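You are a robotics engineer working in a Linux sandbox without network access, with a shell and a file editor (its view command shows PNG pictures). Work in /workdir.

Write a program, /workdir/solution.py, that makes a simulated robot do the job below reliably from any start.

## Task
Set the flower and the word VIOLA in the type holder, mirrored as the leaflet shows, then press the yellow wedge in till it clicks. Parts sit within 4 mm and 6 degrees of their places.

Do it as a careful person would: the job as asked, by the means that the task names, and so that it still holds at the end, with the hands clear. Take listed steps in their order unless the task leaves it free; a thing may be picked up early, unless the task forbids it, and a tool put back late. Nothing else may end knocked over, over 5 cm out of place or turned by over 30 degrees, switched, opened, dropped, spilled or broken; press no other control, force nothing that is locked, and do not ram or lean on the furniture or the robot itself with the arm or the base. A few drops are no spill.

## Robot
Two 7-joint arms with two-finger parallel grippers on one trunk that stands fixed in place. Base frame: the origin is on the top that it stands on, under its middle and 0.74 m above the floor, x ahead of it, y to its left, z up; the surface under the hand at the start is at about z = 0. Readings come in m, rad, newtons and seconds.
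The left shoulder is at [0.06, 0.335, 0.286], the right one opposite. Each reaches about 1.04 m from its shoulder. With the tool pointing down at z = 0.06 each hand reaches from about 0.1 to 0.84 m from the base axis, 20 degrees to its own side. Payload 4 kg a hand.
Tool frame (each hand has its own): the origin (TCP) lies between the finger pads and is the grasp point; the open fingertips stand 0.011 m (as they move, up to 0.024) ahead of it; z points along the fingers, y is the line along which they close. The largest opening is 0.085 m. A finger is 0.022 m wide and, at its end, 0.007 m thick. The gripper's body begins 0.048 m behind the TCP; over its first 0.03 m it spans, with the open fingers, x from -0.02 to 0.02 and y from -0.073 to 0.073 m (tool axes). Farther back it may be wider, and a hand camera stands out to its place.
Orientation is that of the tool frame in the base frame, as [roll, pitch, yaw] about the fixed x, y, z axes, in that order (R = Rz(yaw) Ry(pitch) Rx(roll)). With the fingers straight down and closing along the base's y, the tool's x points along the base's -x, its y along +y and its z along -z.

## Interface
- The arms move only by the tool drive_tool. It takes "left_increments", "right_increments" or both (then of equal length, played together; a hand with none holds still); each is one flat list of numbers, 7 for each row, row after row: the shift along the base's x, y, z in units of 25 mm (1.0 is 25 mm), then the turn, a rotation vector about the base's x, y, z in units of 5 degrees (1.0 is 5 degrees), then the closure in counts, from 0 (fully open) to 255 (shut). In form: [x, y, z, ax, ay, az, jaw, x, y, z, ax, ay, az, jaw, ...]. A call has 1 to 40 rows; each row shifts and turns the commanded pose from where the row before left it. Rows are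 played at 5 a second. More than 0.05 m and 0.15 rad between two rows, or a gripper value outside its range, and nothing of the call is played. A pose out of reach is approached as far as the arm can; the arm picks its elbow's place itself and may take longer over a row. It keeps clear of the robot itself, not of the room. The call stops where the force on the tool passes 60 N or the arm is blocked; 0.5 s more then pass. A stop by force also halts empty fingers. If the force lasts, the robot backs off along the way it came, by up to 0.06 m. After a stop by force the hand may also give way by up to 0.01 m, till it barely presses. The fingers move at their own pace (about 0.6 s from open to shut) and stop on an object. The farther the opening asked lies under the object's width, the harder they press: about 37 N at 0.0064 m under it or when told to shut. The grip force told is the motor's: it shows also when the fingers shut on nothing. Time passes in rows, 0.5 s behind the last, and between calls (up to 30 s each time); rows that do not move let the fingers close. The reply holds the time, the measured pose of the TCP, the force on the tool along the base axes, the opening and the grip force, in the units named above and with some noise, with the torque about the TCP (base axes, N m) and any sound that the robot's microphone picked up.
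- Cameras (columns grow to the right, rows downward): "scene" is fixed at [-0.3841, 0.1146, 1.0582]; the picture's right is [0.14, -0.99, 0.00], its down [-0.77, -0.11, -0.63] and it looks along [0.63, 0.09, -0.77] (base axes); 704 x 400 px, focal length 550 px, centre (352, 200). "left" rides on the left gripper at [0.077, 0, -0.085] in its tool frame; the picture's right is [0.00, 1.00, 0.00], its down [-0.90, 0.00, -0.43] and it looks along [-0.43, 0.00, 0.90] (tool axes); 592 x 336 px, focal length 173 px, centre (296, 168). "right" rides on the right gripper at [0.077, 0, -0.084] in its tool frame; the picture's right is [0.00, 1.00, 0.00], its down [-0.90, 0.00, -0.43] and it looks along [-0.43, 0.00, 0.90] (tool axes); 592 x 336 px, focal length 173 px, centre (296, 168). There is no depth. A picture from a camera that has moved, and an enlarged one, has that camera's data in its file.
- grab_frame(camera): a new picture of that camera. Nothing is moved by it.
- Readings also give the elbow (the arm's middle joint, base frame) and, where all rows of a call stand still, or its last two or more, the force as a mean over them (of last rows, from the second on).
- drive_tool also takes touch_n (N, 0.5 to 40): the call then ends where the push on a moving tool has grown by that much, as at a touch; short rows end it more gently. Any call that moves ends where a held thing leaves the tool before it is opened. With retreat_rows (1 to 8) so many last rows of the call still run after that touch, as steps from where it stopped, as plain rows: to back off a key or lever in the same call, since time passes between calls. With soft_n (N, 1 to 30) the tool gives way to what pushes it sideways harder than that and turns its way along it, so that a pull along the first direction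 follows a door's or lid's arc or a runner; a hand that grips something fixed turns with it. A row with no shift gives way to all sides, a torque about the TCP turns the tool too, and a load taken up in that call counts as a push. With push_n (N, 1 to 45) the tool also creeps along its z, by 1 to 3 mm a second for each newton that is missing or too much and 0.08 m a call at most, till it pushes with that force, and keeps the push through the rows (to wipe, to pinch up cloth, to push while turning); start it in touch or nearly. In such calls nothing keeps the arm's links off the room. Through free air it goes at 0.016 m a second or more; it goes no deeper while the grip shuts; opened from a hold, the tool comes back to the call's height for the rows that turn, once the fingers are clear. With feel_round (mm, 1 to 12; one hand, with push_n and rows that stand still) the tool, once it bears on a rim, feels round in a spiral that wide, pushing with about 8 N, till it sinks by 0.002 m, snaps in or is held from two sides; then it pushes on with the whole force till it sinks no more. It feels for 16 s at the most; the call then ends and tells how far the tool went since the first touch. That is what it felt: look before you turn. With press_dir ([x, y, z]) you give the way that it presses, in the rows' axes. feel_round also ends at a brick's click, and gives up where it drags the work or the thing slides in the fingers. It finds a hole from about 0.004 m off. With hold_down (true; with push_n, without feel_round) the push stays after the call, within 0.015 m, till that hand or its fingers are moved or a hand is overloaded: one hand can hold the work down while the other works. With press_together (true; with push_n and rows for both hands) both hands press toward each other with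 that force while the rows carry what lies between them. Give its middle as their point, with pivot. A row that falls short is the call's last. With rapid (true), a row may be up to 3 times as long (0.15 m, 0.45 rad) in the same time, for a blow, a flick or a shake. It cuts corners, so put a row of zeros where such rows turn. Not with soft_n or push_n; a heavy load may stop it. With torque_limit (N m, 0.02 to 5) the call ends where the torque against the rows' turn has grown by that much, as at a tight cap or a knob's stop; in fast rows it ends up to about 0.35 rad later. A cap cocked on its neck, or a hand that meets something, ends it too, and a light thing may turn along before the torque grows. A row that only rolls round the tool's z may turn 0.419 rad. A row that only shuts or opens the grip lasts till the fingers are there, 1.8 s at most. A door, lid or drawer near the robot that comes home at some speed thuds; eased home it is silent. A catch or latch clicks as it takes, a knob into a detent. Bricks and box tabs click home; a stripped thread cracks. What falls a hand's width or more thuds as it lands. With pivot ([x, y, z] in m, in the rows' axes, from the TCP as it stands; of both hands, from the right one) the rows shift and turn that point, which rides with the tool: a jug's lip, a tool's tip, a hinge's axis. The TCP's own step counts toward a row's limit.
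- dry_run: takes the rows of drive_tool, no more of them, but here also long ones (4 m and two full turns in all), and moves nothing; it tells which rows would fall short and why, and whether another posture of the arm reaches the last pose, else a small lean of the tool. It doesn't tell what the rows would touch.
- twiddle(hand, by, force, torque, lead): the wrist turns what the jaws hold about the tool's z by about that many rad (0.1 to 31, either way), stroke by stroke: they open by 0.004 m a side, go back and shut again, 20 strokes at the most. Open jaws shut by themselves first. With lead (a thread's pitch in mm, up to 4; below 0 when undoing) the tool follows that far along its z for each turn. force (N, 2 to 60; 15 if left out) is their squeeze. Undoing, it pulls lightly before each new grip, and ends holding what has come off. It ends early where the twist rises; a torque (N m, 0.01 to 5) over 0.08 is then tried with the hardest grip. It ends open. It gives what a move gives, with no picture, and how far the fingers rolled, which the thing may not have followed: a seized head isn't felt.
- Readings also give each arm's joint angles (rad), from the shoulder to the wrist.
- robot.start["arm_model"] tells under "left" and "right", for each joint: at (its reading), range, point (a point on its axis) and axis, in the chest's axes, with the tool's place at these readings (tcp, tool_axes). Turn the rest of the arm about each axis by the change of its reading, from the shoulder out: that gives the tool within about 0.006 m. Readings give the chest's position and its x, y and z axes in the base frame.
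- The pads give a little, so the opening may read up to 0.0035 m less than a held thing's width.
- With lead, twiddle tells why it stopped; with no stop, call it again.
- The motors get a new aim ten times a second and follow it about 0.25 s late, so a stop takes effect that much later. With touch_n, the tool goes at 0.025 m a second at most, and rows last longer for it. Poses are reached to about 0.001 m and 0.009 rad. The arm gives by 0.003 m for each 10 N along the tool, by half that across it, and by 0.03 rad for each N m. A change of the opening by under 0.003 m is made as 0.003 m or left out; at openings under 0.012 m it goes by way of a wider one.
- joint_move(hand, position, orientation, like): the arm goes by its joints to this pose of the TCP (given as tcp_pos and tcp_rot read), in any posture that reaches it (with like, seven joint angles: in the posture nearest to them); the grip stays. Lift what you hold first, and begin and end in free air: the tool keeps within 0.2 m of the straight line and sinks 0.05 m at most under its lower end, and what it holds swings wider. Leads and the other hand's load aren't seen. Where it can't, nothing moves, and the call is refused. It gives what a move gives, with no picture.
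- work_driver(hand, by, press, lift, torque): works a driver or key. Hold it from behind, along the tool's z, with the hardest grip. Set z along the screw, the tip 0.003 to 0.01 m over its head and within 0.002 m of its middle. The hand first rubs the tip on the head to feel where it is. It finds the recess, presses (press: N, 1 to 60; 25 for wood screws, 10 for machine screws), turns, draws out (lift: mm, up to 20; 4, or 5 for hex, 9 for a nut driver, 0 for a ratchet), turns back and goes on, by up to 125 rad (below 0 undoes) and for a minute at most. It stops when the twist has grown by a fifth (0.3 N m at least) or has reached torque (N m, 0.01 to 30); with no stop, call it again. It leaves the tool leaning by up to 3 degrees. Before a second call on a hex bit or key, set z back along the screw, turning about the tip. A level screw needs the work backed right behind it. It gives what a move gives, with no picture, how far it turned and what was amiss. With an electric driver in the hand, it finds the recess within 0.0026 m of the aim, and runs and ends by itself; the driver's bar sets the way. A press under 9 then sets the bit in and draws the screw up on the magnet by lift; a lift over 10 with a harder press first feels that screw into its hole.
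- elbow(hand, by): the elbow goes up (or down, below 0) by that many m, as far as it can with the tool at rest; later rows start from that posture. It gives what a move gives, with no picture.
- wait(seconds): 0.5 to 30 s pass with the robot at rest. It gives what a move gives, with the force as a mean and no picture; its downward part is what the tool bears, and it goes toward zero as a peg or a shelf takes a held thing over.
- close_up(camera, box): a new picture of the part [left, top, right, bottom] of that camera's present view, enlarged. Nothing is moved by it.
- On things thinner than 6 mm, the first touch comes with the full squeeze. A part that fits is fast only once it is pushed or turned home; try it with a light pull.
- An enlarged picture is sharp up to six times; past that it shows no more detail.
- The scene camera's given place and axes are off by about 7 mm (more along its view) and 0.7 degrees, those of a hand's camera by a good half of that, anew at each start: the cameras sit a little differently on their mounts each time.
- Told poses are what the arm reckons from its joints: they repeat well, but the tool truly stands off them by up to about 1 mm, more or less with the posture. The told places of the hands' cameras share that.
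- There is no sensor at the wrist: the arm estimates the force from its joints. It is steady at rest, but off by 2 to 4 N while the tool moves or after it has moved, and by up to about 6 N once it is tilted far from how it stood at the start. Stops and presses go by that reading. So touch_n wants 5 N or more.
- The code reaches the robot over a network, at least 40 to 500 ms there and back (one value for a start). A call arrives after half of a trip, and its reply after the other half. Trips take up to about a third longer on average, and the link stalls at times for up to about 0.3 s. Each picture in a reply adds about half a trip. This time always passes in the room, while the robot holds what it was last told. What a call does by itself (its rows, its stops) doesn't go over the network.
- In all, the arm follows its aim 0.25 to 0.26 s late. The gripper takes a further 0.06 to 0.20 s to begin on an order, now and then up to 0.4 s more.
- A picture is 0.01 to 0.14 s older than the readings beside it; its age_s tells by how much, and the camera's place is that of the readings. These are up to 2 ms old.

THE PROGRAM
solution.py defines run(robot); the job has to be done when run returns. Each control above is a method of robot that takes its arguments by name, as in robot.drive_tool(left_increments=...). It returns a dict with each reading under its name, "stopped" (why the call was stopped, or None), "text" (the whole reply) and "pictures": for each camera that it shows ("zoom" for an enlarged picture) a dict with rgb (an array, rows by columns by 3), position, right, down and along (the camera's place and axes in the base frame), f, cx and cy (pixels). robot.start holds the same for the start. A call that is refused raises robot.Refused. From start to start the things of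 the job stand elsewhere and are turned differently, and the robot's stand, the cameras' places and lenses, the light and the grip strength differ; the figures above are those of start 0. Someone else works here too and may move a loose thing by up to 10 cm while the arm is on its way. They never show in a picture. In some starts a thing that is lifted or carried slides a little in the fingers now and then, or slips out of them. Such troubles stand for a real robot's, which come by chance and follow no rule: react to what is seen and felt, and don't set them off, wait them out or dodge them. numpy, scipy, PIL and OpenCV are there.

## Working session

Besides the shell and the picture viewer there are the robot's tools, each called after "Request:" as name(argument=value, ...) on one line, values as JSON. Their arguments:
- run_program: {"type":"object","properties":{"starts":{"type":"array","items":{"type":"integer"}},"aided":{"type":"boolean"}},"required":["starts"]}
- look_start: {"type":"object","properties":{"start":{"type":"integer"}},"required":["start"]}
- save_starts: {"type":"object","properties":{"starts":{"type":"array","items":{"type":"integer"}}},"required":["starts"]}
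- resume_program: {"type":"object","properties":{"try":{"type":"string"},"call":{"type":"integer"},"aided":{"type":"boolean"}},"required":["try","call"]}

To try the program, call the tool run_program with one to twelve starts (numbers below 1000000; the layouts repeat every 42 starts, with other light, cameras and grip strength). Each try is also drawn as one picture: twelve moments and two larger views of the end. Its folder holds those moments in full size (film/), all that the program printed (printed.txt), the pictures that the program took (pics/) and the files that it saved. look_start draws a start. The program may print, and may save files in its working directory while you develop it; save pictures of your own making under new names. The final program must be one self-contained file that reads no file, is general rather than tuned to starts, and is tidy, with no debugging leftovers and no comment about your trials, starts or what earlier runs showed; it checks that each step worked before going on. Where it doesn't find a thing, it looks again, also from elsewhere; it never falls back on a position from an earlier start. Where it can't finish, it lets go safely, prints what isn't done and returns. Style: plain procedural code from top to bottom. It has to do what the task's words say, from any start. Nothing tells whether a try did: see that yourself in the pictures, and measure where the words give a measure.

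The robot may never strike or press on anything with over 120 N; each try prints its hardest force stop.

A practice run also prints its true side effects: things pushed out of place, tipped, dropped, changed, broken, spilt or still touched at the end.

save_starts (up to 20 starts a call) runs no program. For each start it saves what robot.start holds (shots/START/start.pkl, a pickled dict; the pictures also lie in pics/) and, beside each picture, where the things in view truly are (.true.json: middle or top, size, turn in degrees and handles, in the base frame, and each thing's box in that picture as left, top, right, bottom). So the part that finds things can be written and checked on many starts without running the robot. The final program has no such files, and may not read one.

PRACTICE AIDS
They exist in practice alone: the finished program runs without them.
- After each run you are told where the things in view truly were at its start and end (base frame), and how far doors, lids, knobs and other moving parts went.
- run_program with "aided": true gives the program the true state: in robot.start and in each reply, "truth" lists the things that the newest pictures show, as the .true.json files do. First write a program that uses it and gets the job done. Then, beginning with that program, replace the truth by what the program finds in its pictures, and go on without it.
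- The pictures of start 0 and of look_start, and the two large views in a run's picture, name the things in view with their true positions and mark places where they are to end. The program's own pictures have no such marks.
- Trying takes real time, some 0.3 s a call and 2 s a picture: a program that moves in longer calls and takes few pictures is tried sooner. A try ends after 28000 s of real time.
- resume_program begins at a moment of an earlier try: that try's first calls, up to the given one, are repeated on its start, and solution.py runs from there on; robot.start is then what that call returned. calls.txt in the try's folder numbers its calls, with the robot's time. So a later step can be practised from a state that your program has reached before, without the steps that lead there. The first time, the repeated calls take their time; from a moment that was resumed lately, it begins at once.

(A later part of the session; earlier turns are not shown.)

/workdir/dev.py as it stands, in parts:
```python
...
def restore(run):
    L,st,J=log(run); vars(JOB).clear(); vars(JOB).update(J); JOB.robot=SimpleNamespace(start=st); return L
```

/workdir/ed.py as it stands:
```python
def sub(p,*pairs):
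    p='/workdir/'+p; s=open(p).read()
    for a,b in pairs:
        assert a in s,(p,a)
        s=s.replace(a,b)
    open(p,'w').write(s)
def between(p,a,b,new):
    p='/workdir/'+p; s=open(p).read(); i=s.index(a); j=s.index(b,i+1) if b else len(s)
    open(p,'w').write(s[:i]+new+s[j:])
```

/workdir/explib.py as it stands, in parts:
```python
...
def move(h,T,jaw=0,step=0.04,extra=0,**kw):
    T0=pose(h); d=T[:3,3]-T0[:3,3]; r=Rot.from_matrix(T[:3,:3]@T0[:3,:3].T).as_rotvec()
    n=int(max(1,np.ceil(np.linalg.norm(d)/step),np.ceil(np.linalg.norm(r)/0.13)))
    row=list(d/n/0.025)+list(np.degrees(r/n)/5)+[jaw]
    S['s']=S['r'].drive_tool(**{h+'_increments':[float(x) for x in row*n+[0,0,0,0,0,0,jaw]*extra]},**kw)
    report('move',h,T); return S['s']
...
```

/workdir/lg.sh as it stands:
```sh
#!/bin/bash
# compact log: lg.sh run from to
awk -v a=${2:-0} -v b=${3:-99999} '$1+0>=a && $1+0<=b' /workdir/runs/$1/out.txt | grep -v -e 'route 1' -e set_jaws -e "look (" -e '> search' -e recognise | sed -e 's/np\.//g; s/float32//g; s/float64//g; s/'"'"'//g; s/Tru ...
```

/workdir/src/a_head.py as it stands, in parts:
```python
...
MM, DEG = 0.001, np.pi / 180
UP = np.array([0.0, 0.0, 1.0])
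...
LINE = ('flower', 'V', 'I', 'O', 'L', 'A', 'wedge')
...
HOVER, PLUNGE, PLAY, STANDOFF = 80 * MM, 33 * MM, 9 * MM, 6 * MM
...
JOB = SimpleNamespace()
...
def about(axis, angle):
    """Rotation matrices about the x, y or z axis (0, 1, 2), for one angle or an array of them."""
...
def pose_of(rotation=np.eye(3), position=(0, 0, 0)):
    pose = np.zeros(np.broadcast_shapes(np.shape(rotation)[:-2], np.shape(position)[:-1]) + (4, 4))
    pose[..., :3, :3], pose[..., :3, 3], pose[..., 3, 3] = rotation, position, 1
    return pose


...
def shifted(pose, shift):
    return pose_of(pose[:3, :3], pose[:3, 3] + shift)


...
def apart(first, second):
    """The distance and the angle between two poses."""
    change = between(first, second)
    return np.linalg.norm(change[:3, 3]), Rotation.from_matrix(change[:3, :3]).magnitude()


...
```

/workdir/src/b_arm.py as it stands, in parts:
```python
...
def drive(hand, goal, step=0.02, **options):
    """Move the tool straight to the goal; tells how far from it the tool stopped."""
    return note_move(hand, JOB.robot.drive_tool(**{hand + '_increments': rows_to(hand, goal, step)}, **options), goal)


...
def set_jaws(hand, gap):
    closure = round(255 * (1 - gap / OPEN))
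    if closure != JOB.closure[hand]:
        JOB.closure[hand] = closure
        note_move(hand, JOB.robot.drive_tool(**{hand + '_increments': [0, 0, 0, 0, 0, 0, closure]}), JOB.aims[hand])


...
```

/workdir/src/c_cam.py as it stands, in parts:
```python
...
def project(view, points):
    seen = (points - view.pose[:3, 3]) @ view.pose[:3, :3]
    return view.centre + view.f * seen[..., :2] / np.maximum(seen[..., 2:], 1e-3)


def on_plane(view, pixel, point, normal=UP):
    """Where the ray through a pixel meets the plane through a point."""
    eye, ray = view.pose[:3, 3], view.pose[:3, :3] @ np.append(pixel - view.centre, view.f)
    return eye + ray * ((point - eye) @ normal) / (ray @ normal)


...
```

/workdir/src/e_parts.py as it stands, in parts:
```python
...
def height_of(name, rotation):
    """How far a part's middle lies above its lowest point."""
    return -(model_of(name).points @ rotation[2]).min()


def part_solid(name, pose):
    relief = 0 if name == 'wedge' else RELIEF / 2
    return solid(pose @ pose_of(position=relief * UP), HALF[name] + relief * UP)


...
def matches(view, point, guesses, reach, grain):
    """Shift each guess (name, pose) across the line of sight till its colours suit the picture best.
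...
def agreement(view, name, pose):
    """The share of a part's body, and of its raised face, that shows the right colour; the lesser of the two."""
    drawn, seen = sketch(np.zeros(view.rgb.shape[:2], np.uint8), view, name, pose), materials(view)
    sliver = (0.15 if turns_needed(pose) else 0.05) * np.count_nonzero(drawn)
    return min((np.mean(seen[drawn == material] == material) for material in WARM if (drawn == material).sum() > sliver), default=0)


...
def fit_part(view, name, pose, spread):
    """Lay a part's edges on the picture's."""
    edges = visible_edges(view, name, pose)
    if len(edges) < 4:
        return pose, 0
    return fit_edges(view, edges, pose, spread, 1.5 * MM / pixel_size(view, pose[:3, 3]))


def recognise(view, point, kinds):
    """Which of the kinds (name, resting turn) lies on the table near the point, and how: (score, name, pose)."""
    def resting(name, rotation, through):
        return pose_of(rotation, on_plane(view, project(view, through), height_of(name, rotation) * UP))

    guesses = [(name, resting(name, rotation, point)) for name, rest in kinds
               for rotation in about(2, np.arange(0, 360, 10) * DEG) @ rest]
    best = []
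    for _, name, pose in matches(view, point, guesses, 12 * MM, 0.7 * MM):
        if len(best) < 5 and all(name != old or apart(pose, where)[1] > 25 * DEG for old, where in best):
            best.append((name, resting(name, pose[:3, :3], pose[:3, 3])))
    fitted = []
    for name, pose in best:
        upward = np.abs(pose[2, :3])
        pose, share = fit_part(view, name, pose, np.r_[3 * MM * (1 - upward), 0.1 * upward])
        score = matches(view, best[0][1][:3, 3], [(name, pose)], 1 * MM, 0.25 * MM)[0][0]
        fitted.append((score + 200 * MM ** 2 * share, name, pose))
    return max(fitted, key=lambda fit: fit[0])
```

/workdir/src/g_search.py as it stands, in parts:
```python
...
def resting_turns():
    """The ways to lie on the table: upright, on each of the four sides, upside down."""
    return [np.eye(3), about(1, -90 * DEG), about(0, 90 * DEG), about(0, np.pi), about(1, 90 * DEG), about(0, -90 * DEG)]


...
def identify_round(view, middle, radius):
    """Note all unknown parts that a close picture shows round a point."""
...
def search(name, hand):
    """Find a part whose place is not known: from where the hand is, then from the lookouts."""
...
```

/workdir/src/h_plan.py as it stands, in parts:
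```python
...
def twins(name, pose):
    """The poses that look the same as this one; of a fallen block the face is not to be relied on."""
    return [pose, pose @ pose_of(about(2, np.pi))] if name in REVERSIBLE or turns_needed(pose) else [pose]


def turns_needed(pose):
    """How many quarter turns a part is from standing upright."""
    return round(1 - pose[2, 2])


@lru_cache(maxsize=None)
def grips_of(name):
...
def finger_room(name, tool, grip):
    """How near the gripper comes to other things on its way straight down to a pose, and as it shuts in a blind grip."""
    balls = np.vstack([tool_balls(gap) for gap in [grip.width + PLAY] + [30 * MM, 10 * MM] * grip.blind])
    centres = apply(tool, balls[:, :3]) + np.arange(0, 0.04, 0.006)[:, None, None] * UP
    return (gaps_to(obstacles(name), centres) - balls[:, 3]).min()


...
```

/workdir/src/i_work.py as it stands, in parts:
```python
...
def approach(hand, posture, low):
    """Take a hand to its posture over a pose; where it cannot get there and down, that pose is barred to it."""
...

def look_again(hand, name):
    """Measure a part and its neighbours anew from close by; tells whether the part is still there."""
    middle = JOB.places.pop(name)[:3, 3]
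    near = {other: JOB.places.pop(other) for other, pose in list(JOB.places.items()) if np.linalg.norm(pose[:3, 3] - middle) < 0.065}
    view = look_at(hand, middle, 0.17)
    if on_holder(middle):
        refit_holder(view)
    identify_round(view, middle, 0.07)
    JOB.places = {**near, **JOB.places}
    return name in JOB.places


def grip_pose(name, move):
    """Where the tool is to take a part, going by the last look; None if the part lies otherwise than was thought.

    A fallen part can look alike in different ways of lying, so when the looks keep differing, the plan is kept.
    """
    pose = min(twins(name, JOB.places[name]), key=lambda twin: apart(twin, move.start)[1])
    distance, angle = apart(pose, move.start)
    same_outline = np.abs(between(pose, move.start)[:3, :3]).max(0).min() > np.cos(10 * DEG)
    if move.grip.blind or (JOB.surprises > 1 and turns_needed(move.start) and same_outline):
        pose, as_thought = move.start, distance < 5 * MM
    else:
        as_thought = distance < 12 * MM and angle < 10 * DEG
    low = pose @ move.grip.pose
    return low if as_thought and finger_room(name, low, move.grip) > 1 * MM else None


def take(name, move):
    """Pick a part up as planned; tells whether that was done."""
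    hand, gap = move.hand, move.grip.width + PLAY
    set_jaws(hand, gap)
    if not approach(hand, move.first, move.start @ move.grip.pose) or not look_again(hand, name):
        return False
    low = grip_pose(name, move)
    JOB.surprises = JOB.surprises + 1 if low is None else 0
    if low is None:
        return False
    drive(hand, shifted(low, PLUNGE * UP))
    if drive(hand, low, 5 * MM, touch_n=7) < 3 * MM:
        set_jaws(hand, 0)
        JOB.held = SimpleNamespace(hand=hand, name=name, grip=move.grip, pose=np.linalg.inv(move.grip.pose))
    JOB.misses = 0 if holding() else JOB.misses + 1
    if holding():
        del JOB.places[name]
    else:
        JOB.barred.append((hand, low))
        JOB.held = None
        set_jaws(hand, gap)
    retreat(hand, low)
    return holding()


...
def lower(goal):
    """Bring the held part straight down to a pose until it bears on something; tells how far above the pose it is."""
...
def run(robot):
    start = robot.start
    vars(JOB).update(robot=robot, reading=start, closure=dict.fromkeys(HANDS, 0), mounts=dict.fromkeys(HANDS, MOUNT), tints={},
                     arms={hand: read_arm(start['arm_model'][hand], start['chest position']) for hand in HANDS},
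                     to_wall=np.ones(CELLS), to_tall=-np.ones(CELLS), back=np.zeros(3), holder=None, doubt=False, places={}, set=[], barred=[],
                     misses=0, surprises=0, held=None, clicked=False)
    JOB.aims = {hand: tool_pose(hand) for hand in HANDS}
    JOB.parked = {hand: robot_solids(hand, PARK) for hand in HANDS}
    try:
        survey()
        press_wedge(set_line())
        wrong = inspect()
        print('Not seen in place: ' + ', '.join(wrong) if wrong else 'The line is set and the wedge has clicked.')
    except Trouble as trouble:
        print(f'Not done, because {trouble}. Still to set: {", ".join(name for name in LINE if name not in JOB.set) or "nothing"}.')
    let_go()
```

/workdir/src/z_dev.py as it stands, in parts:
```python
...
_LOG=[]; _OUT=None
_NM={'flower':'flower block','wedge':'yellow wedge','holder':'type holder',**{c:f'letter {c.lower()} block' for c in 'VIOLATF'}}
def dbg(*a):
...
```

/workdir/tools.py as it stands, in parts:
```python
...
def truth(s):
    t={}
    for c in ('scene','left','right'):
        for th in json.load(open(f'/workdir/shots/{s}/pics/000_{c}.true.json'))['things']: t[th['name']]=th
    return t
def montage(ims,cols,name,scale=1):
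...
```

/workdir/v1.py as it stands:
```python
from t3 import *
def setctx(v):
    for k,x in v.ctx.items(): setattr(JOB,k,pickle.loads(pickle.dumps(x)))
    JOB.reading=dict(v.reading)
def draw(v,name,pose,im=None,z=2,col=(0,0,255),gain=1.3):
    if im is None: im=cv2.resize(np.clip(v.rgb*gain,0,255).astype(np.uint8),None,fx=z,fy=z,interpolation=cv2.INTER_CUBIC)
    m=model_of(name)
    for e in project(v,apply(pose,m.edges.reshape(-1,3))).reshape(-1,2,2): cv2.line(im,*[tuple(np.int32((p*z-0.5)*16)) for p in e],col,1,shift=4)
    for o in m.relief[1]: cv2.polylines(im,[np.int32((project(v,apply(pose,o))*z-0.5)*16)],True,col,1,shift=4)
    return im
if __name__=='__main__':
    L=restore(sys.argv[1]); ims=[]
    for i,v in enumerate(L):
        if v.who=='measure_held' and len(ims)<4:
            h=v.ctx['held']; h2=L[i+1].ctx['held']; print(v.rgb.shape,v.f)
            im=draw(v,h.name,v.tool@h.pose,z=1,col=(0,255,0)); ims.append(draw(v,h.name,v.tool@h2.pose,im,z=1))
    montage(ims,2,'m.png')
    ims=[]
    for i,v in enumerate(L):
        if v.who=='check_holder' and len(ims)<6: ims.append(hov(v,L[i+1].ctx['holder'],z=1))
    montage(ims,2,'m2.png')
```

```bash
cd /workdir; python sm.py 025 | sed -E 's/>inspect( ok\([^)]*\)){7}/>inspect7/; s/>inspect( ok\([^)]*\))*/>insp/g' | cut -c1-700; W=180 ./lg.sh 025_start66 225 400 | grep -v travel | head -50
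```

```text
025_start59  fr0:-0.5/0.0 Vr0:-0.4/-0.33 Il0:-0.2/-0.33 Or0:0.7/-0.0
  190:L[l 0] notake 211:[l 10] notake 213:[l 0] h-0.8 ok(-0.33) Ar0:-0.9/-0.0
  288:w[l -40>50] DQ h1.6 337:[l 0] h1.4 ok(0.0) >press_wedge {['heard: snap']} >insp7 >let_go END t381.8 cpu31
025_start60  fl0:-0.5/-0.0 Vr0:-0.7/0.0 Ir0:-0.0/-0.65
  140:O[r 0] SLIP notravel noseat 152:[rx 30>30] notake 187:[rx 0>0] h0.6 217:[r 0] h0.1 ok(0.33) Lr10:-0.4/-0.32 Al0:-0.7/0.0
  309:w[r 50>-40] h0.2 358:[r 0] slid(-0.0,-2.5,-0) h1.9 ok(0.0) >press_wedge {['heard: snap']} >insp7 >let_go END t405.8 cpu53
025_start61  fl0:-0.1/-0.0 Vl-20:-0.7/-0.36 Ir0:-0.7/-0.33 Or0:-1.2/-0.32 Lr10:-0.9/0.0 Ar0:-1.2/0.0
  282:w[r -40>50] h1.8 327:[l 0] h-0.5 ok(0.0) >press_wedge {['heard: snap']} >insp7 >let_go END t391.4 cpu31
025_start62  fl0:-0.1/-0.0 Vl0:-0.4/0.33
  146:I[l -20] slid(0.0,-4.5,0) h0.6 ok(-1.49) Ol0:0.4/-0.0 Ll0:0.4/0.33 Al0:-0.9/-0.0
  303:w[l 0>0] h0.2 334:[l -40>50] h2.0 380:[l 0] h0.6 ok(0.0) >press_wedge {['heard: snap']} >insp7 >let_go END t433.1 cpu38
025_start63  fl0:-0.3/0.0 Vr10:-0.9/-0.31 Ir0:-0.8/-0.64 Ol0:-0.6/-0.33 Ll0:0.3/0.0
  202:A[l 0] SLIP notake 213:[l 0] h-0.1 ok(0.32)
  238:w[l -40>50] h0.6 276:[l 0] h1.2 ok(0.0) >press_wedge {['heard: snap']} >insp7 >let_go END t320.4 cpu30
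025_start64  fl0:-0.8/-0.0 Vl0:-0.2/-0.33 Il0:-0.4/-0.65 Ol0:-0.1/-0.32 Ll-10:-0.4/0.0 Al0:-0.2/0.33
  234:w[l 50>-40] h-0.7 277:[r 0] h-0.0 ok(0.0) >press_wedge {['heard: snap']} >insp7 >let_go END t331.4 cpu26
025_start65  fl-10:-1.0/-0.0 Vr0:-0.1/0.0 Ir0:-0.5/-0.32 Or0:-0.4/-0.33 Lr0:-0.6/0.0 Al0:-0.3/0.0
  227:w[l -40>50] h1.5 269:[l 0] h-0.3 ok(0.0) >press_wedge {['heard: snap']} >insp7 >let_go END t309.3 cpu27
025_start66  fr0:-1.4/0.0
  71:V[l -20] slid(-0.0,1.0,6) h1.3 ok(0.0) Ir0:-0.1/-0.0 Or10:-0.7/0.0 Lr20:-0.6/-0.31
  194:A[r -10] SLIP notake 203:[r -10] SLIP notake 213:[r -10] SLIP notake 223:[lx -40>50] notake 234:[r 0>0] notake 248:[lx -40>50] notake 260:[r 0>0] notake 273:[lx -40>50] notake 284:[r 0>0] notake 297:[lx -40>50] notake 309:[r 0>0] notake 321:[lx -40>50] notake 333:[r 0>0] notake 345:[lx -40>50] notake 357:[r 0>0] notake 370:[lx -40>50] notake 381:[r 0>0] notake 394:[lx -40>50] notake 405:[r 0>0] notake 418:[lx -40>50] notake 429:[r 0>0] notake 442:[lx -40>50] notake 453:[r 0>0] notake 464:[lx -40>50] notake 475:[r 0>0] notake 487:[lx -40>50] notake 499:[r 0>0] notake 511:[lx -40>50] notake 522:[r 0>0] notake 534:[lx -40>50] notake 545:[r 0>0] notake 557:[lx -40>50] notake 569:[r 0>0] no
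025_start67  fl0:0.1/0.0 Vr0:0.4/-0.33 Ir0:0.6/-0.0 Ol0:0.7/-0.32 Ll0:0.5/-0.66 Al0:0.3/0.0
  234:w[lx 0>0] h1.2 259:[r -40>50] h2.3 303:[l 0] h1.1 ok(0.0) >press_wedge {['heard: snap']} >insp7 >let_go END t355.7 cpu29
025_start68  fl0:-0.8/0.0 Vl-10:-0.5/0.0 Il0:0.8/0.0 Or30:-0.4/-0.6 Ll0:-1.1/-0.33 Al0:-0.7/0.33
  280:w[l -40>50] h1.8 321:[l 0] h0.8 ok(0.0) >press_wedge {['heard: snap']} >insp7 >let_go END t370.2 cpu31
025_start69  fr-10:-0.7/-0.0
  88:V[r 0] notake 107:[r 0] notake 118:[r -10] h0.7 ok(-0.0) Il0:-0.2/0.0 Or-10:0.0/-0.34 Ll0:-0.7/-0.98 Ar10:0.1/-0.0
  328:w[r -40>50] h3.3 360:[l 0] h0.5 ok(0.0) >press_wedge {['heard: snap']} >insp7 >let_go END t414.0 cpu23
025_start91  fl20:-1.2/0.0 Vl-10:-0.5/-0.35 Il-10:-0.4/-0.0 Ol20:-0.3/-0.0 Ll30:-0.6/-0.6 Al30:-1.1/-0.3
  203:w[l 50>-40] h-1.0 232:[l -30] h0.4 ok(0.0) >press_wedge {['heard: snap']} >insp7 >let_go END t265.2 cpu17
 234.5 identify [166.0, 144.0] False None [(A, (162.2 146.4 10.5|67.7 -90.0 0.0), 0.98, TE(1.2 1.4|16.7) z11.0)]
 234.5 identify [142.0, 100.0] False None [(F, (139.9 100.7 11.7|-0.0 -0.0 -141.4), 0.77, TE(-0.1 0.7|-0.4) z13.0)]
 234.5 take (A, False) 
 234.5 next_move (A, right, STAGE, 28, 0, 0, (162.2 146.4 10.5|67.7 -90.0 0.0), (300.0 50.0 10.5|30.0 -90.0 0.0), 1.0) cpu 2.3
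 248.4 identify [162.0, 148.0] False None [(A, (163.0 149.5 15.0|180.0 -0.0 68.0), 0.98, TE(2.0 4.5|17.0) z11.0)]
 248.4 identify [141.0, 105.0] False None [(F, (140.6 101.8 11.8|0.0 -0.0 -141.4), 0.96, TE(0.6 1.8|-0.4) z13.0)]
 248.4 take (A, False) 
 248.4 next_move (A, left, STAGE, 22, -40, 50, (163.0 149.5 15.0|180.0 -0.0 68.0), (300.0 50.0 13.8|90.0 0.0 -60.0), 3.6) 
 260.5 identify [166.0, 144.0] False None [(A, (162.4 146.2 10.5|67.7 -90.0 0.0), 0.97, TE(1.4 1.2|16.7) z11.0)]
 260.5 identify [142.0, 99.0] False None [(F, (140.0 100.5 11.7|-0.0 -0.0 -141.4), 0.78, TE(0.0 0.5|-0.4) z13.0)]
 260.5 take (A, False) 
 260.5 next_move (A, right, STAGE, 28, 0, 0, (162.4 146.2 10.5|67.7 -90.0 0.0), (300.0 50.0 10.5|30.0 -90.0 0.0), 1.0) cpu 2.2
 272.8 identify [162.0, 148.0] False None [(A, (162.3 149.4 15.0|180.0 -0.0 68.0), 0.98, TE(1.3 4.4|17.0) z11.0)]
 272.8 identify [141.0, 105.0] False None [(F, (140.1 101.6 11.8|0.0 -0.0 -141.4), 0.97, TE(0.1 1.6|-0.4) z13.0)]
 272.8 take (A, False) 
 272.8 next_move (A, left, STAGE, 22, -40, 50, (162.3 149.4 15.0|180.0 -0.0 68.0), (300.0 50.0 13.8|90.0 0.0 -60.0), 3.6) 
 284.4 identify [166.0, 144.0] False None [(A, (162.2 146.3 10.5|67.7 -90.0 0.0), 0.98, TE(1.2 1.3|16.7) z11.0)]
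 284.4 identify [142.0, 100.0] False None [(F, (139.9 100.6 11.7|-0.0 -0.0 -141.2), 0.77, TE(-0.1 0.6|-0.2) z13.0)]
 284.4 take (A, False) 
 284.4 next_move (A, right, STAGE, 28, 0, 0, (162.2 146.3 10.5|67.7 -90.0 0.0), (300.0 50.0 10.5|30.0 -90.0 0.0), 1.0) cpu 2.3
 297.0 identify [162.0, 148.0] False None [(A, (162.8 150.1 15.0|180.0 -0.0 68.0), 0.98, TE(1.8 5.1|17.0) z11.0)]
 297.0 identify [141.0, 105.0] False None [(F, (140.6 102.4 11.8|0.0 -0.0 -141.4), 0.95, TE(0.6 2.4|-0.4) z13.0)]
 297.0 take (A, False) 
 297.0 next_move (A, left, STAGE, 22, -40, 50, (162.8 150.1 15.0|180.0 -0.0 68.0), (300.0 50.0 13.8|90.0 0.0 -60.0), 3.6) 
 308.6 identify [166.0, 144.0] False None [(A, (162.4 146.3 10.5|67.8 -90.0 0.0), 0.97, TE(1.4 1.3|16.8) z11.0)]
 308.6 identify [142.0, 100.0] False None [(F, (140.0 100.7 11.7|-0.0 -0.0 -141.4), 0.77, TE(0.0 0.7|-0.4) z13.0)]
 308.6 take (A, False) 
 308.6 next_move (A, right, STAGE, 28, 0, 0, (162.4 146.3 10.5|67.8 -90.0 0.0), (300.0 50.0 10.5|30.0 -90.0 0.0), 1.0) cpu 2.4
 321.1 identify [162.0, 148.0] False None [(A, (162.9 149.7 15.0|180.0 -0.0 68.3), 0.97, TE(1.9 4.7|17.3) z11.0)]
 321.1 identify [141.0, 105.0] False None [(F, (140.6 102.0 11.8|0.0 -0.0 -141.4), 0.96, TE(0.6 2.0|-0.4) z13.0)]
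 321.1 take (A, False) 
 321.1 next_move (A, left, STAGE, 22, -40, 50, (162.9 149.7 15.0|180.0 -0.0 68.3), (300.0 50.0 13.8|90.0 0.0 -60.0), 3.6) 
 332.7 identify [166.0, 144.0] False None [(A, (162.2 146.3 10.5|67.8 -90.0 0.0), 0.97, TE(1.2 1.3|16.8) z11.0)]
 332.7 identify [142.0, 100.0] False None [(F, (139.9 100.6 11.7|-0.0 -0.0 -141.2), 0.76, TE(-0.1 0.6|-0.2) z13.0)]
 332.7 take (A, False) 
 332.7 next_move (A, right, STAGE, 28, 0, 0, (162.2 146.3 10.5|67.8 -90.0 0.0), (300.0 50.0 10.5|30.0 -90.0 0.0), 1.0) cpu 2.1
 345.0 identify [162.0, 148.0] False None [(A, (162.7 150.0 15.0|-180.0 -0.0 68.0), 0.98, TE(1.7 5.0|17.0) z11.0)]
 345.0 identify [141.0, 105.0] False None [(F, (140.5 102.3 11.8|0.0 -0.0 -141.3), 0.96, TE(0.5 2.3|-0.3) z13.0)]
 345.0 take (A, False) 
 345.0 next_move (A, left, STAGE, 22, -40, 50, (162.7 150.0 15.0|-180.0 -0.0 68.0), (300.0 50.0 13.8|90.0 0.0 -60.0), 3.6) 
 356.7 identify [166.0, 144.0] False None [(A, (162.2 146.5 10.5|67.7 -90.0 0.0), 0.98, TE(1.2 1.5|16.7) z11.0)]
 356.7 identify [142.0, 100.0] False None [(F, (139.9 100.7 11.7|-0.0 -0.0 -141.6), 0.77, TE(-0.1 0.7|-0.6) z13.0)]
 356.7 take (A, False) 
 356.7 next_move (A, right, STAGE, 28, 0, 0, (162.2 146.5 10.5|67.7 -90.0 0.0), (300.0 50.0 10.5|30.0 -90.0 0.0), 1.0) cpu 2.1
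 369.6 identify [162.0, 148.0] False None [(A, (162.8 150.0 15.0|180.0 -0.0 67.9), 0.98, TE(1.8 5.0|16.9) z11.0)]
 369.6 identify [141.0, 105.0] False None [(F, (140.5 102.2 11.8|0.0 -0.0 -141.4), 0.96, TE(0.5 2.2|-0.4) z13.0)]
 369.6 take (A, False) 
 369.6 next_move (A, left, STAGE, 22, -40, 50, (162.8 150.0 15.0|180.0 -0.0 67.9), (300.0 50.0 13.8|90.0 0.0 -60.0), 3.6) 
 381.4 identify [167.0, 144.0] False None [(A, (162.5 146.4 10.5|67.8 -90.0 0.0), 0.97, TE(1.5 1.4|16.8) z11.0)]
 381.4 identify [142.0, 100.0] False None [(F, (140.1 100.9 11.7|-0.0 -0.0 -141.3), 0.76, TE(0.1 0.9|-0.3) z13.0)]
```

```bash
cd /workdir; cat > t35.py <<'E'
from v1 import *
def rec(view, point, kinds,N=12):
    def resting(name, rotation, through):
        return pose_of(rotation, on_plane(view, project(view, through), height_of(name, rotation) * UP))
    guesses = [(name, resting(name, rotation, point)) for name, rest in kinds for rotation in about(2, np.arange(0, 360, 10) * DEG) @ rest]
    best = []
    for sc, name, pose in matches(view, point, guesses, 12 * MM, 0.7 * MM):
        if len(best) < N and all(name != old or apart(pose, where)[1] > 25 * DEG for old, where,_ in best):
            best.append((name, resting(name, pose[:3, :3], pose[:3, 3]),sc))
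    out=[]
    for name, pose,sc in best:
        upward = np.abs(pose[2, :3])
        pose, share = fit_part(view, name, pose, np.r_[3 * MM * (1 - upward), 0.1 * upward])
        score = matches(view, best[0][1][:3, 3], [(name, pose)], 1 * MM, 0.25 * MM)[0][0]
        print('  ',ps(pose),round(sc*1e6),round(score*1e6),round(share,2),round(score*1e6+200*share),round(agreement(view,name,pose),2)); out.append(pose)
    return out
ims=[]
for run,t0,t1,name in (('025_start66',230,250,'A'),('023_start55',340,360,'O')):
    L=restore(run)
    for v in L:
        if v.who=='look_again' and t0<v.t<t1:
            setctx(v); p=np.array(v.truth[{'A':'letter a block','O':'letter o block'}[name]]['centre']); print(v.name,p)
            JOB.places={k:x for k,x in L[L.index(v)+1].ctx['places'].items() if k!=name}
            P=rec(v,p,[(name,t) for t in resting_turns()[1:]],8)
            c=project(v,p).astype(int)
            for q in [None]+P[:4]:
                im=cv2.resize(np.clip(v.rgb*1.3,0,255).astype(np.uint8),None,fx=2,fy=2,interpolation=cv2.INTER_CUBIC) if q is None else draw(v,name,q)
                ims.append(im[max(c[1]*2-130,0):c[1]*2+130,c[0]*2-130:c[0]*2+130])
montage(ims,5,'m.png')
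E
OMP_NUM_THREADS=1 python t35.py 2>&1 | grep -v Gimbal
```

```text
45l [0.161 0.145 0.011]
Traceback (most recent call last):
  File "/workdir/t35.py", line 23, in <module>
    JOB.places={k:x for k,x in L[L.index(v)+1].ctx['places'].items() if k!=name}
                                 ~~~~~~~^^^
ValueError: The truth value of an array with more than one element is ambiguous. Use a.any() or a.all()
```

View /workdir/m.png

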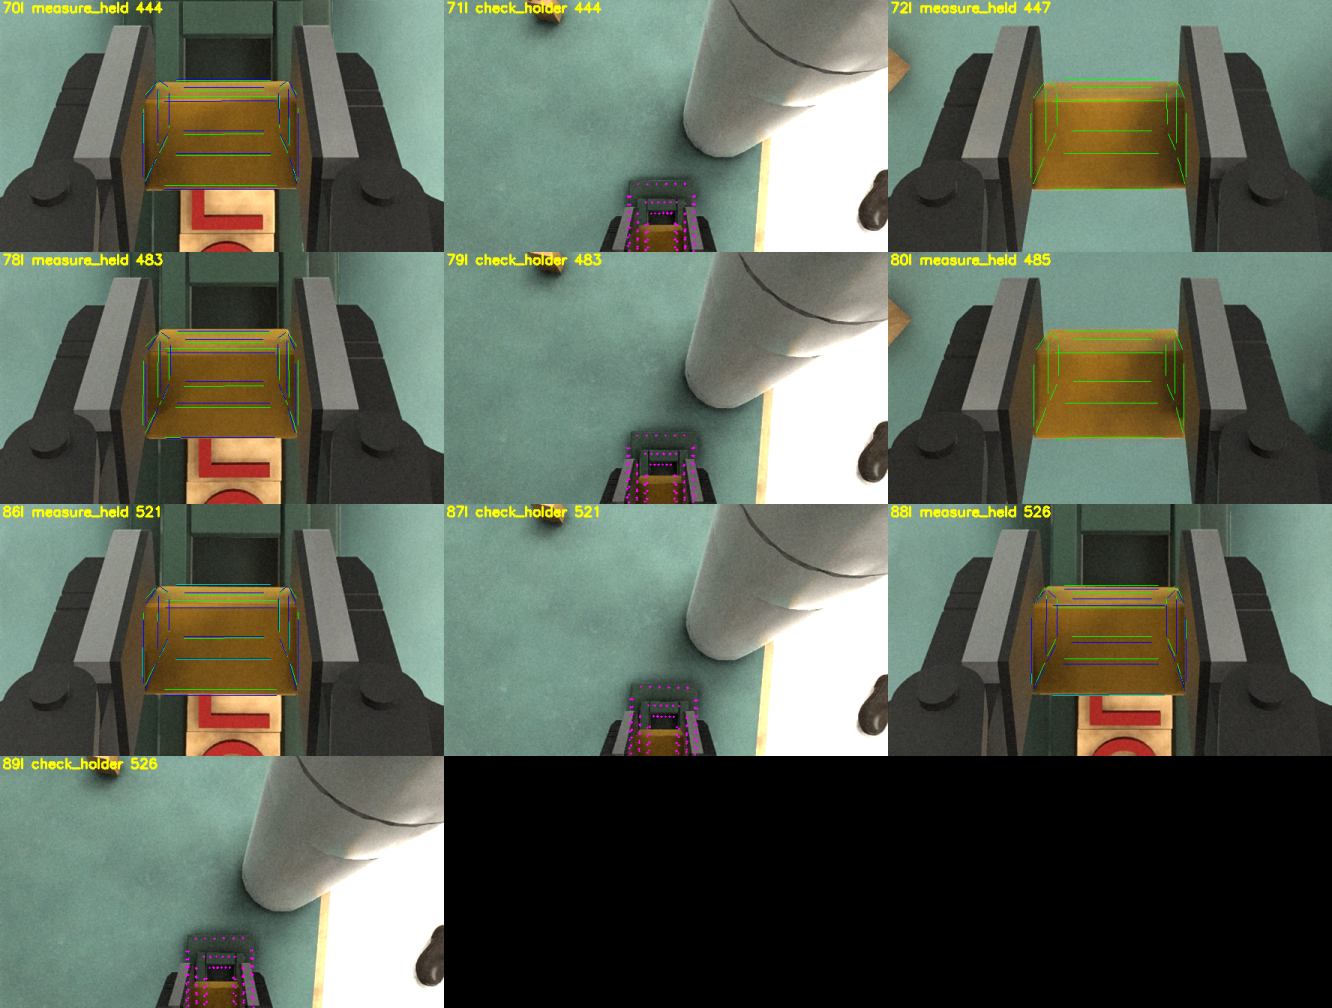

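```bash
cd /workdir; sed -i 's/    for v in L:/    for i,v in enumerate(L):/; s/L\[L.index(v)+1\]/L[i+1]/' t35.py; OMP_NUM_THREADS=1 python t35.py 2>&1 | sed 's/<sys>.*//'
```

```text
/workdir/t35.py:24: UserWarning: Gimbal lock detected. Setting third angle to zero since it is not possible to uniquely determine all angles.
  P=rec(v,p,[(name,t) for t in resting_turns()[1:]],8)
45l [0.161 0.145 0.011]
   (162.2 146.4 10.5|67.6 -90.0 0.0) 860 845 1.0 1045 0.98
   (162.2 146.4 10.5|112.3 90.0 0.0) 796 811 1.0 1011 0.98
   (167.2 144.8 13.7|90.0 -0.0 -25.0) 791 834 0.61 955 0.9
   (166.2 144.5 13.7|90.0 0.0 -128.7) 756 764 0.28 819 0.86
   (166.2 144.5 13.7|-90.0 -0.0 51.3) 756 764 0.28 819 0.86
   (163.3 146.4 10.5|-33.1 -90.0 0.0) 750 737 0.36 808 0.85
   (163.3 146.4 10.5|-146.9 90.0 0.0) 750 737 0.36 809 0.85
   (167.2 143.9 13.7|90.0 -0.0 -104.1) 748 737 0.31 798 0.88
46r [0.161 0.145 0.011]
   (163.0 149.5 15.0|180.0 -0.0 68.0) 858 816 0.79 973 0.98
   (163.0 149.5 15.0|-180.0 0.0 -112.0) 858 816 0.79 973 0.98
   (162.2 147.4 10.5|111.2 90.0 0.0) 795 752 0.71 895 0.99
   (162.2 147.4 10.5|68.8 -90.0 0.0) 788 774 0.71 917 0.99
   (162.3 149.5 15.0|180.0 0.0 38.4) 684 643 0.31 704 0.86
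   (162.3 149.5 15.0|-180.0 -0.0 -141.6) 684 643 0.31 704 0.86
   (163.3 149.0 15.0|180.0 -0.0 -3.5) 672 628 0.28 683 0.88
   (163.3 149.0 15.0|-180.0 0.0 176.5) 672 628 0.28 683 0.88
58l [0.269 0.176 0.013]
   (270.7 175.1 15.0|180.0 -0.0 60.6) 849 834 0.57 948 0.97
   (270.7 175.1 15.0|-180.0 0.0 -119.4) 849 834 0.57 948 0.97
   (270.3 175.3 13.7|90.0 0.0 -119.0) 842 824 0.79 982 0.97
   (270.3 175.3 13.7|-90.0 -0.0 61.0) 842 824 0.79 982 0.97
   (268.1 178.5 11.3|-27.9 -90.0 0.0) 671 636 0.43 721 0.84
   (268.1 178.5 11.3|-152.1 90.0 0.0) 671 630 0.43 716 0.84
   (271.6 174.6 13.7|90.0 0.0 -94.5) 637 645 0.39 723 0.8
   (271.6 174.6 13.7|-90.0 -0.0 85.5) 637 645 0.39 723 0.8
59r [0.269 0.176 0.013]
   (269.7 177.4 15.0|-180.0 0.0 59.6) 874 858 0.86 1030 0.98
   (269.7 177.4 15.0|180.0 -0.0 -120.4) 874 858 0.86 1030 0.98
   (268.7 176.1 11.3|59.9 -90.0 0.0) 747 728 0.79 885 0.98
   (268.7 176.1 11.3|120.1 90.0 0.0) 738 721 0.79 878 0.98
   (269.3 177.0 15.0|-180.0 -0.0 134.5) 684 674 0.36 747 0.88
   (269.3 177.0 15.0|180.0 0.0 -45.5) 684 674 0.36 747 0.88
   (271.4 177.0 15.0|-180.0 0.0 88.7) 675 662 0.36 734 0.85
   (271.4 177.0 15.0|180.0 -0.0 -91.3) 675 662 0.36 734 0.85
```

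View /workdir/m.png

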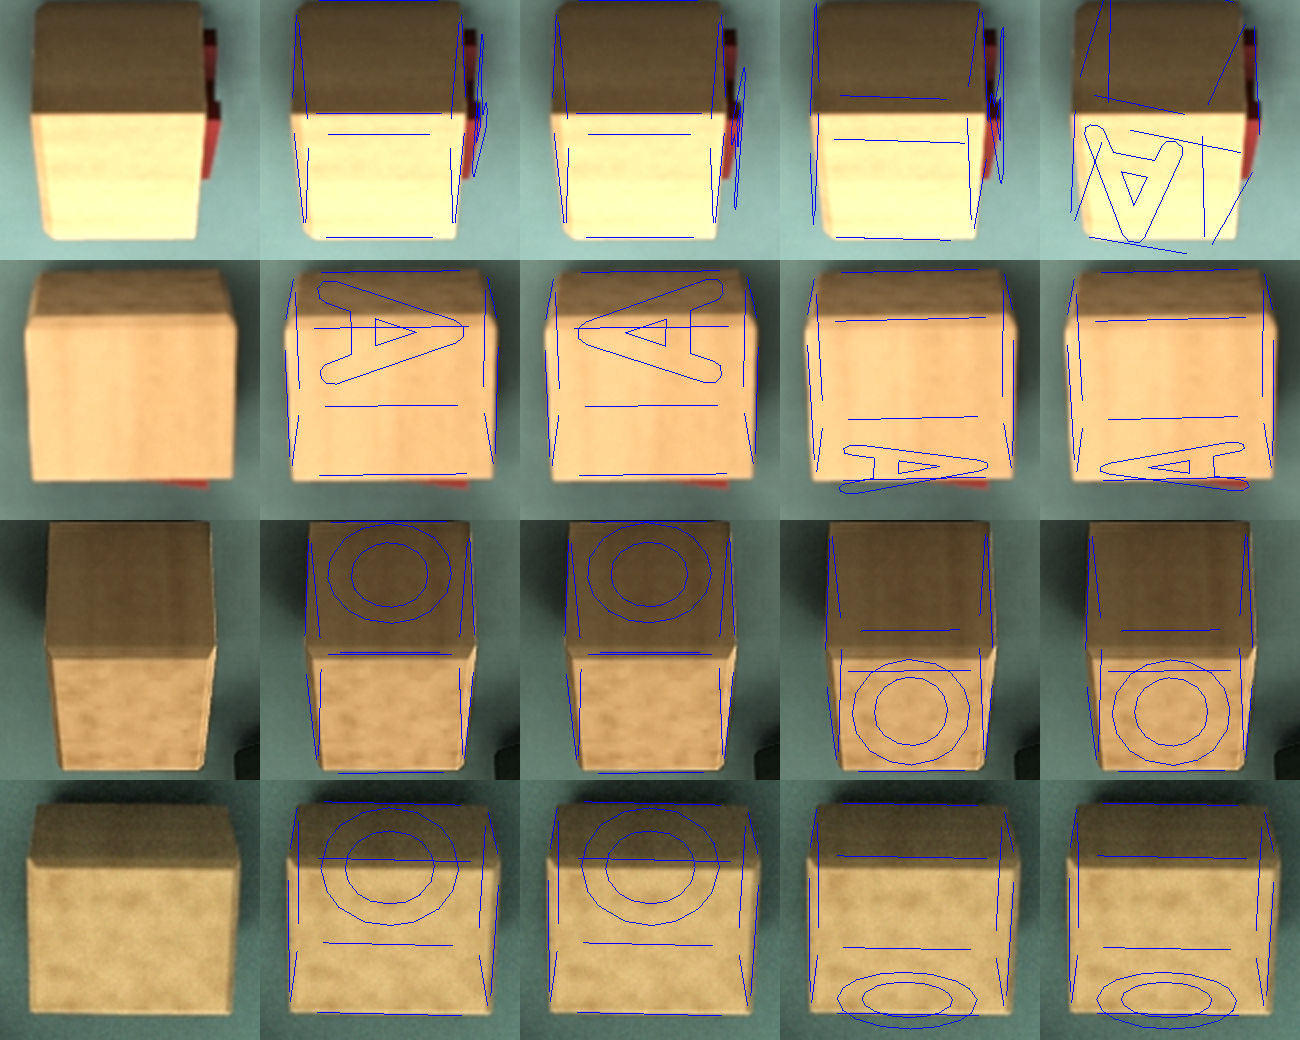

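```bash
cd /workdir; awk '$1>=193 && $1<=224' runs/025_start66/out.txt | grep -v -e travel -e route -e recog -e "look (" -e search | sed -e 's/np\.//g; s/float64//g; s/'"'"'//g' | cut -c1-190; grep -h -c "leaves\|left the" runs/025_*/out.txt
```

```text
 193.0 drive (r, z88.5, err, [-0.9, -1.0, 0.3], F, [-1.8, 1.2, 1.1], gap, 0.0368, , {}) 
 194.2 drive (r, z135.5, err, [-0.4, -0.7, 0.1], F, [-1.2, 0.4, 0.9], gap, 0.0368, , {}) 
 194.2 seat True 
 194.2 seen_set (L, True, [0.87, -0.31, 0.0], TE(1.7 0.8|0.1) z14.0) 
 194.2 next_move (A, right, sets, 28, -10, -10, (171.7 165.4 11.8|0.0 0.0 67.4), (340.0 314.0 28.0|0.0 0.0 -128.9), 2.1) 
 194.2 set_jaws (r, (37.0), 0.0368, 0.1) 
 196.3 identify [171.0, 167.0] False None [(A, (170.9 167.0 11.8|0.0 0.0 67.4), 0.84, TE(-0.1 1.0|-0.6) z13.0)]
 198.0 drive (r, z70.3, err, [0.0, 0.0, -0.2], F, [0.1, 0.5, 2.4], gap, 0.0368, , {}) 
 199.9 drive (r, z37.3, err, [-0.2, -0.1, 0.3], F, [-1.4, -0.1, 3.2], gap, 0.0368, , {touch_n: 7}) 
 200.9 set_jaws (r, 0, 0.028, 34.7) 
 200.9    TEXT drive_tool [stopped in row 2 (right hand): the held thing left the tool; the commanded pose is now the measured one]
 202.1 drive (r, z70.3, err, [0.0, 0.3, 0.4], F, [-0.4, -0.9, 1.5], gap, 0.0, STOP, {}) 
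 203.4 drive (r, z117.3, err, [0.1, -0.5, 0.2], F, [-0.1, -0.9, 0.5], gap, 0.0, , {}) 
 203.4 take (A, False_) 
 203.4 identify [172.0, 169.0] False None [(A, (171.3 168.9 11.8|0.0 0.0 67.3), 0.85, TE(0.3 0.9|0.3) z13.0)]
 203.4 next_move (A, right, sets, 28, -10, -10, (171.3 168.9 11.8|0.0 0.0 67.3), (340.0 314.0 28.0|0.0 0.0 -128.9), 2.1) 
 205.3 set_jaws (r, (37.0), 0.0368, 0.1) 
 206.1 identify [171.0, 170.0] False None [(A, (171.2 169.3 11.8|0.0 0.0 67.5), 0.83, TE(0.2 1.3|0.5) z13.0)]
 207.7 drive (r, z70.3, err, [0.1, 0.5, 0.1], F, [-0.8, -0.8, 2.2], gap, 0.0368, , {}) 
 209.7 drive (r, z37.3, err, [0.5, 0.2, 0.3], F, [0.3, -0.3, 4.1], gap, 0.0368, , {touch_n: 7}) 
 210.6 set_jaws (r, 0, 0.028, 34.4) 
 210.6    TEXT drive_tool [stopped in row 2 (right hand): the held thing left the tool; the commanded pose is now the measured one]
 211.8 drive (r, z70.3, err, [-0.3, 0.3, -0.0], F, [-0.5, 0.5, 0.9], gap, 0.0, STOP, {}) 
 212.9 drive (r, z117.3, err, [-0.3, -0.3, 0.2], F, [-0.7, -1.1, 0.6], gap, 0.0, , {}) 
 212.9 take (A, False_) 
 212.9 identify [171.0, 170.0] False None [(A, (170.9 169.4 11.8|0.0 0.0 67.1), 0.85, TE(0.9 1.4|0.1) z13.0)]
 212.9 next_move (A, right, sets, 28, -10, -10, (170.9 169.4 11.8|0.0 0.0 67.1), (340.0 314.0 28.0|0.0 0.0 -128.9), 2.1) 
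 214.8 set_jaws (r, (37.0), 0.0368, 0.0) 
 214.8 identify [171.0, 170.0] False None [(A, (170.9 169.4 11.8|0.0 0.0 68.0), 0.84, TE(0.9 1.4|1.0) z13.0)]
 216.5 drive (r, z70.3, err, [0.1, 0.1, -0.0], F, [-1.2, 0.3, 2.3], gap, 0.0368, , {}) 
 218.4 drive (r, z37.3, err, [0.2, -0.4, -0.2], F, [-0.8, 0.1, 2.3], gap, 0.0368, , {touch_n: 7}) 
 219.6 set_jaws (r, 0, 0.028, 34.6) 
 219.6    TEXT drive_tool [stopped in row 2 (right hand): the held thing left the tool; the commanded pose is now the measured one]
 220.8 drive (r, z70.3, err, [0.1, 0.1, 0.6], F, [-1.2, -0.1, 1.3], gap, 0.0, STOP, {}) 
 222.7 drive (r, z117.3, err, [0.2, 0.2, -1.1], F, [-1.3, -0.4, 1.5], gap, 0.0, , {}) 
 222.7 take (A, False_) 
 222.7 identify [163.0, 149.0] False None [(A, (163.3 150.9 15.0|-180.0 -0.0 67.9), 0.97, TE(2.3 5.9|16.9) z11.0)]
 222.7 next_move (A, left, STAGE, 22, -40, 50, (163.3 150.9 15.0|-180.0 -0.0 67.9), (300.0 50.0 13.8|90.0 0.0 -60.0), 3.6) 
0
1
0
0
1
0
0
3
0
0
0
0
```

```bash
cd /workdir; python - <<'E'
import glob,re,collections
n=collections.Counter(); s=collections.Counter()
for d in sorted(glob.glob('runs/0*')):
    if d[5:8]<'018': continue
    key=None
    for l in open(d+'/out.txt'):
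        m=re.search(r" (?:next_move|plan) \('(\w+)', '\w+', '(\w+)', (\d+), (-?\d+), (-?\d+)",l)
        if m: key=(m[2], 'w' if m[1]=='wedge' else 'I' if m[1]=='I' else 'b', int(m[4]) if m[2]!='BLIND' else 0); closed=False
        if key and "set_jaws" in l and ", 0, " in l and not closed: n[key]+=1; closed=True
        if key and 'left the tool' in l: s[key]+=1
for k in sorted(n):
    if n[k]>4: print(k,n[k],s[k])
E
```

```text
('BLIND', 'I', 0) 5 0
('BLIND', 'b', 0) 28 1
('BLIND', 'w', 0) 6 0
('STAGE', 'I', -40) 9 1
('STAGE', 'b', -40) 28 1
('STAGE', 'b', 0) 8 1
('STAGE', 'b', 50) 6 1
('STAGE', 'w', -40) 58 7
('STAGE', 'w', 0) 22 4
('STAGE', 'w', 50) 26 2
('sets', 'I', 0) 77 4
('sets', 'b', -20) 10 1
('sets', 'b', -10) 38 4
('sets', 'b', 0) 338 11
('sets', 'b', 10) 20 2
('sets', 'b', 20) 11 1
('sets', 'b', 30) 8 0
('sets', 'w', 0) 63 3
('sets', 'w', 10) 7 0
```

```bash
cd /workdir; python - <<'E'
from ed import *
between('src/e_parts.py','def recognise(',None,'''def favour(name, pose):
    """A fallen part can look alike in different ways of lying, so the way in which it was last seen gets a bonus."""
    if name in JOB.earlier and turns_needed(pose) and np.less(apart(pose, JOB.earlier[name]), (12 * MM, 15 * DEG)).all():
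        return (110 * (name != 'wedge') + 30 * JOB.surprises) * MM ** 2
    return 0


def recognise(view, point, kinds):
    """Which of the kinds (name, resting turn) lies on the table near the point, and how: (score, name, pose)."""
    def resting(name, rotation, through):
        return pose_of(rotation, on_plane(view, project(view, through), height_of(name, rotation) * UP))

    guesses = [(name, resting(name, rotation, point)) for name, rest in kinds
               for rotation in about(2, np.arange(0, 360, 10) * DEG) @ rest]
    best = []
    for _, name, pose in sorted(matches(view, point, guesses, 12 * MM, 0.7 * MM), key=lambda match: -match[0] - favour(*match[1:])):
        if len(best) < 5 and all(name != old or apart(pose, where)[1] > 25 * DEG for old, where in best):
            best.append((name, resting(name, pose[:3, :3], pose[:3, 3])))
    fitted = []
    for name, pose in best:
        upward = np.abs(pose[2, :3])
        pose, share = fit_part(view, name, pose, np.r_[3 * MM * (1 - upward), 0.1 * upward])
        score = matches(view, best[0][1][:3, 3], [(name, pose)], 1 * MM, 0.25 * MM)[0][0]
        fitted.append((score + 200 * MM ** 2 * share + favour(name, pose), name, pose))
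    return max(fitted, key=lambda fit: fit[0])
''')
sub('src/e_parts.py',('''def part_solid(''','''def turns_needed(pose):
    """How many quarter turns a part is from standing upright."""
    return round(1 - pose[2, 2])


def part_solid('''))
sub('src/h_plan.py',('''def turns_needed(pose):
    """How many quarter turns a part is from standing upright."""
    return round(1 - pose[2, 2])


''',''))
sub('src/i_work.py',('''    middle = JOB.places.pop(name)[:3, 3]
''','''    JOB.earlier = {name: JOB.places.pop(name)}
    middle = JOB.earlier[name][:3, 3]
'''),("places={}, set=[]","places={}, earlier={}, set=[]"))
between('src/i_work.py','def grip_pose(','    drive(hand, shifted(low, PLUNGE * UP))\n    if drive','''def grip_pose(name, move):
    """Where the tool is to take a part, going by the last look; None if the part lies otherwise than was thought."""
    pose = min(twins(name, JOB.places[name]), key=lambda twin: apart(twin, move.start)[1])
    distance, angle = apart(pose, move.start)
    as_thought = distance < 5 * MM if move.grip.blind else distance < 12 * MM and angle < 10 * DEG
    low = (move.start if move.grip.blind else pose) @ move.grip.pose
    return low if as_thought and finger_room(name, low, move.grip) > 1 * MM else None


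def take(name, move):
    """Pick a part up as planned; tells whether that was done. A grip that misses or keeps being put off is barred."""
    hand, gap, planned = move.hand, move.grip.width + PLAY, move.start @ move.grip.pose
    set_jaws(hand, gap)
    if not approach(hand, move.first, planned):
        return False
    low = grip_pose(name, move) if look_again(hand, name) else None
    JOB.surprises = JOB.surprises + 1 if low is None else 0
    if JOB.surprises > 3:
        JOB.barred.append((hand, planned))
    if low is None:
        return False
''')
E
cat > t36.py <<'E'
from v1 import *
# replay every look_again on a fallen part: does the new look keep the earlier way of lying?
for d in sorted(glob.glob('runs/02[2-9]*')):
    L=restore(d[5:]); o=''
    for i,v in enumerate(L[:-1]):
        if v.who!='look_again' or i==0: continue
        nxt=L[i+1].ctx; prev=[n for n in LINE if n not in v.ctx['set']][0]
        if prev=='wedge' or (d[5:]=='025_start66' and v.t>280) : continue
        before=[u.ctx['places'][prev] for u in L[:i] if prev in u.ctx['places']]
        T=v.truth.get({'flower':'flower block'}.get(prev,f'letter {prev.lower()} block'))
        if not T or T['centre'][2]>0.02: continue
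        import re
        txt=[l for l in open(d+'/out.txt') if ' next_move ' in l and float(l.split()[0])<=v.t and 'BLIND' not in l and 'NOPLAN' not in l][-1]
        x=list(map(float,re.findall(r"'\((.*?)\)'",txt)[0].replace('|',' ').split())); P=pose_of(Rotation.from_euler('xyz',x[3:],degrees=True).as_matrix(),np.array(x[:3])/1000)
        if not turns_needed(P): continue
        res=[]
        for e in ({},{prev:P}):
            setctx(v); JOB.earlier=e; JOB.surprises=0; identify_round(v,P[:3,3],0.07)
            q=JOB.places.get(prev); res.append('none' if q is None else ('same' if min(apart(t,P)[1] for t in twins(prev,q))<0.3 else 'diff')+'%.0f'%(q[2,3]*1000))
        o+=f" {prev[0]}@{v.t:.0f} was{P[2,3]*1000:.0f} true{T['centre'][2]*1000:.0f} {res[0]}/{res[1]};"
    if o: print(d[5:],o,flush=True)
E
OMP_NUM_THREADS=1 timeout 550 python t36.py 2>&1 | cut -c1-600
```

```text
Traceback (most recent call last):
  File "/workdir/t36.py", line 13, in <module>
    txt=[l for l in open(d+'/out.txt') if ' next_move ' in l and float(l.split()[0])<=v.t and 'BLIND' not in l and 'NOPLAN' not in l][-1]
        ~~~~~~~~~~~~~~~~~~~~~~~~~~~~~~~~~~~~~~~~~~~~~~~~~~~~~~~~~~~~~~~~~~~~~~~~~~~~~~~~~~~~~~~~~~~~~~~~~~~~~~~~~~~~~~~~~~~~~~~~~~~~~^^^^
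IndexError: list index out of range
```

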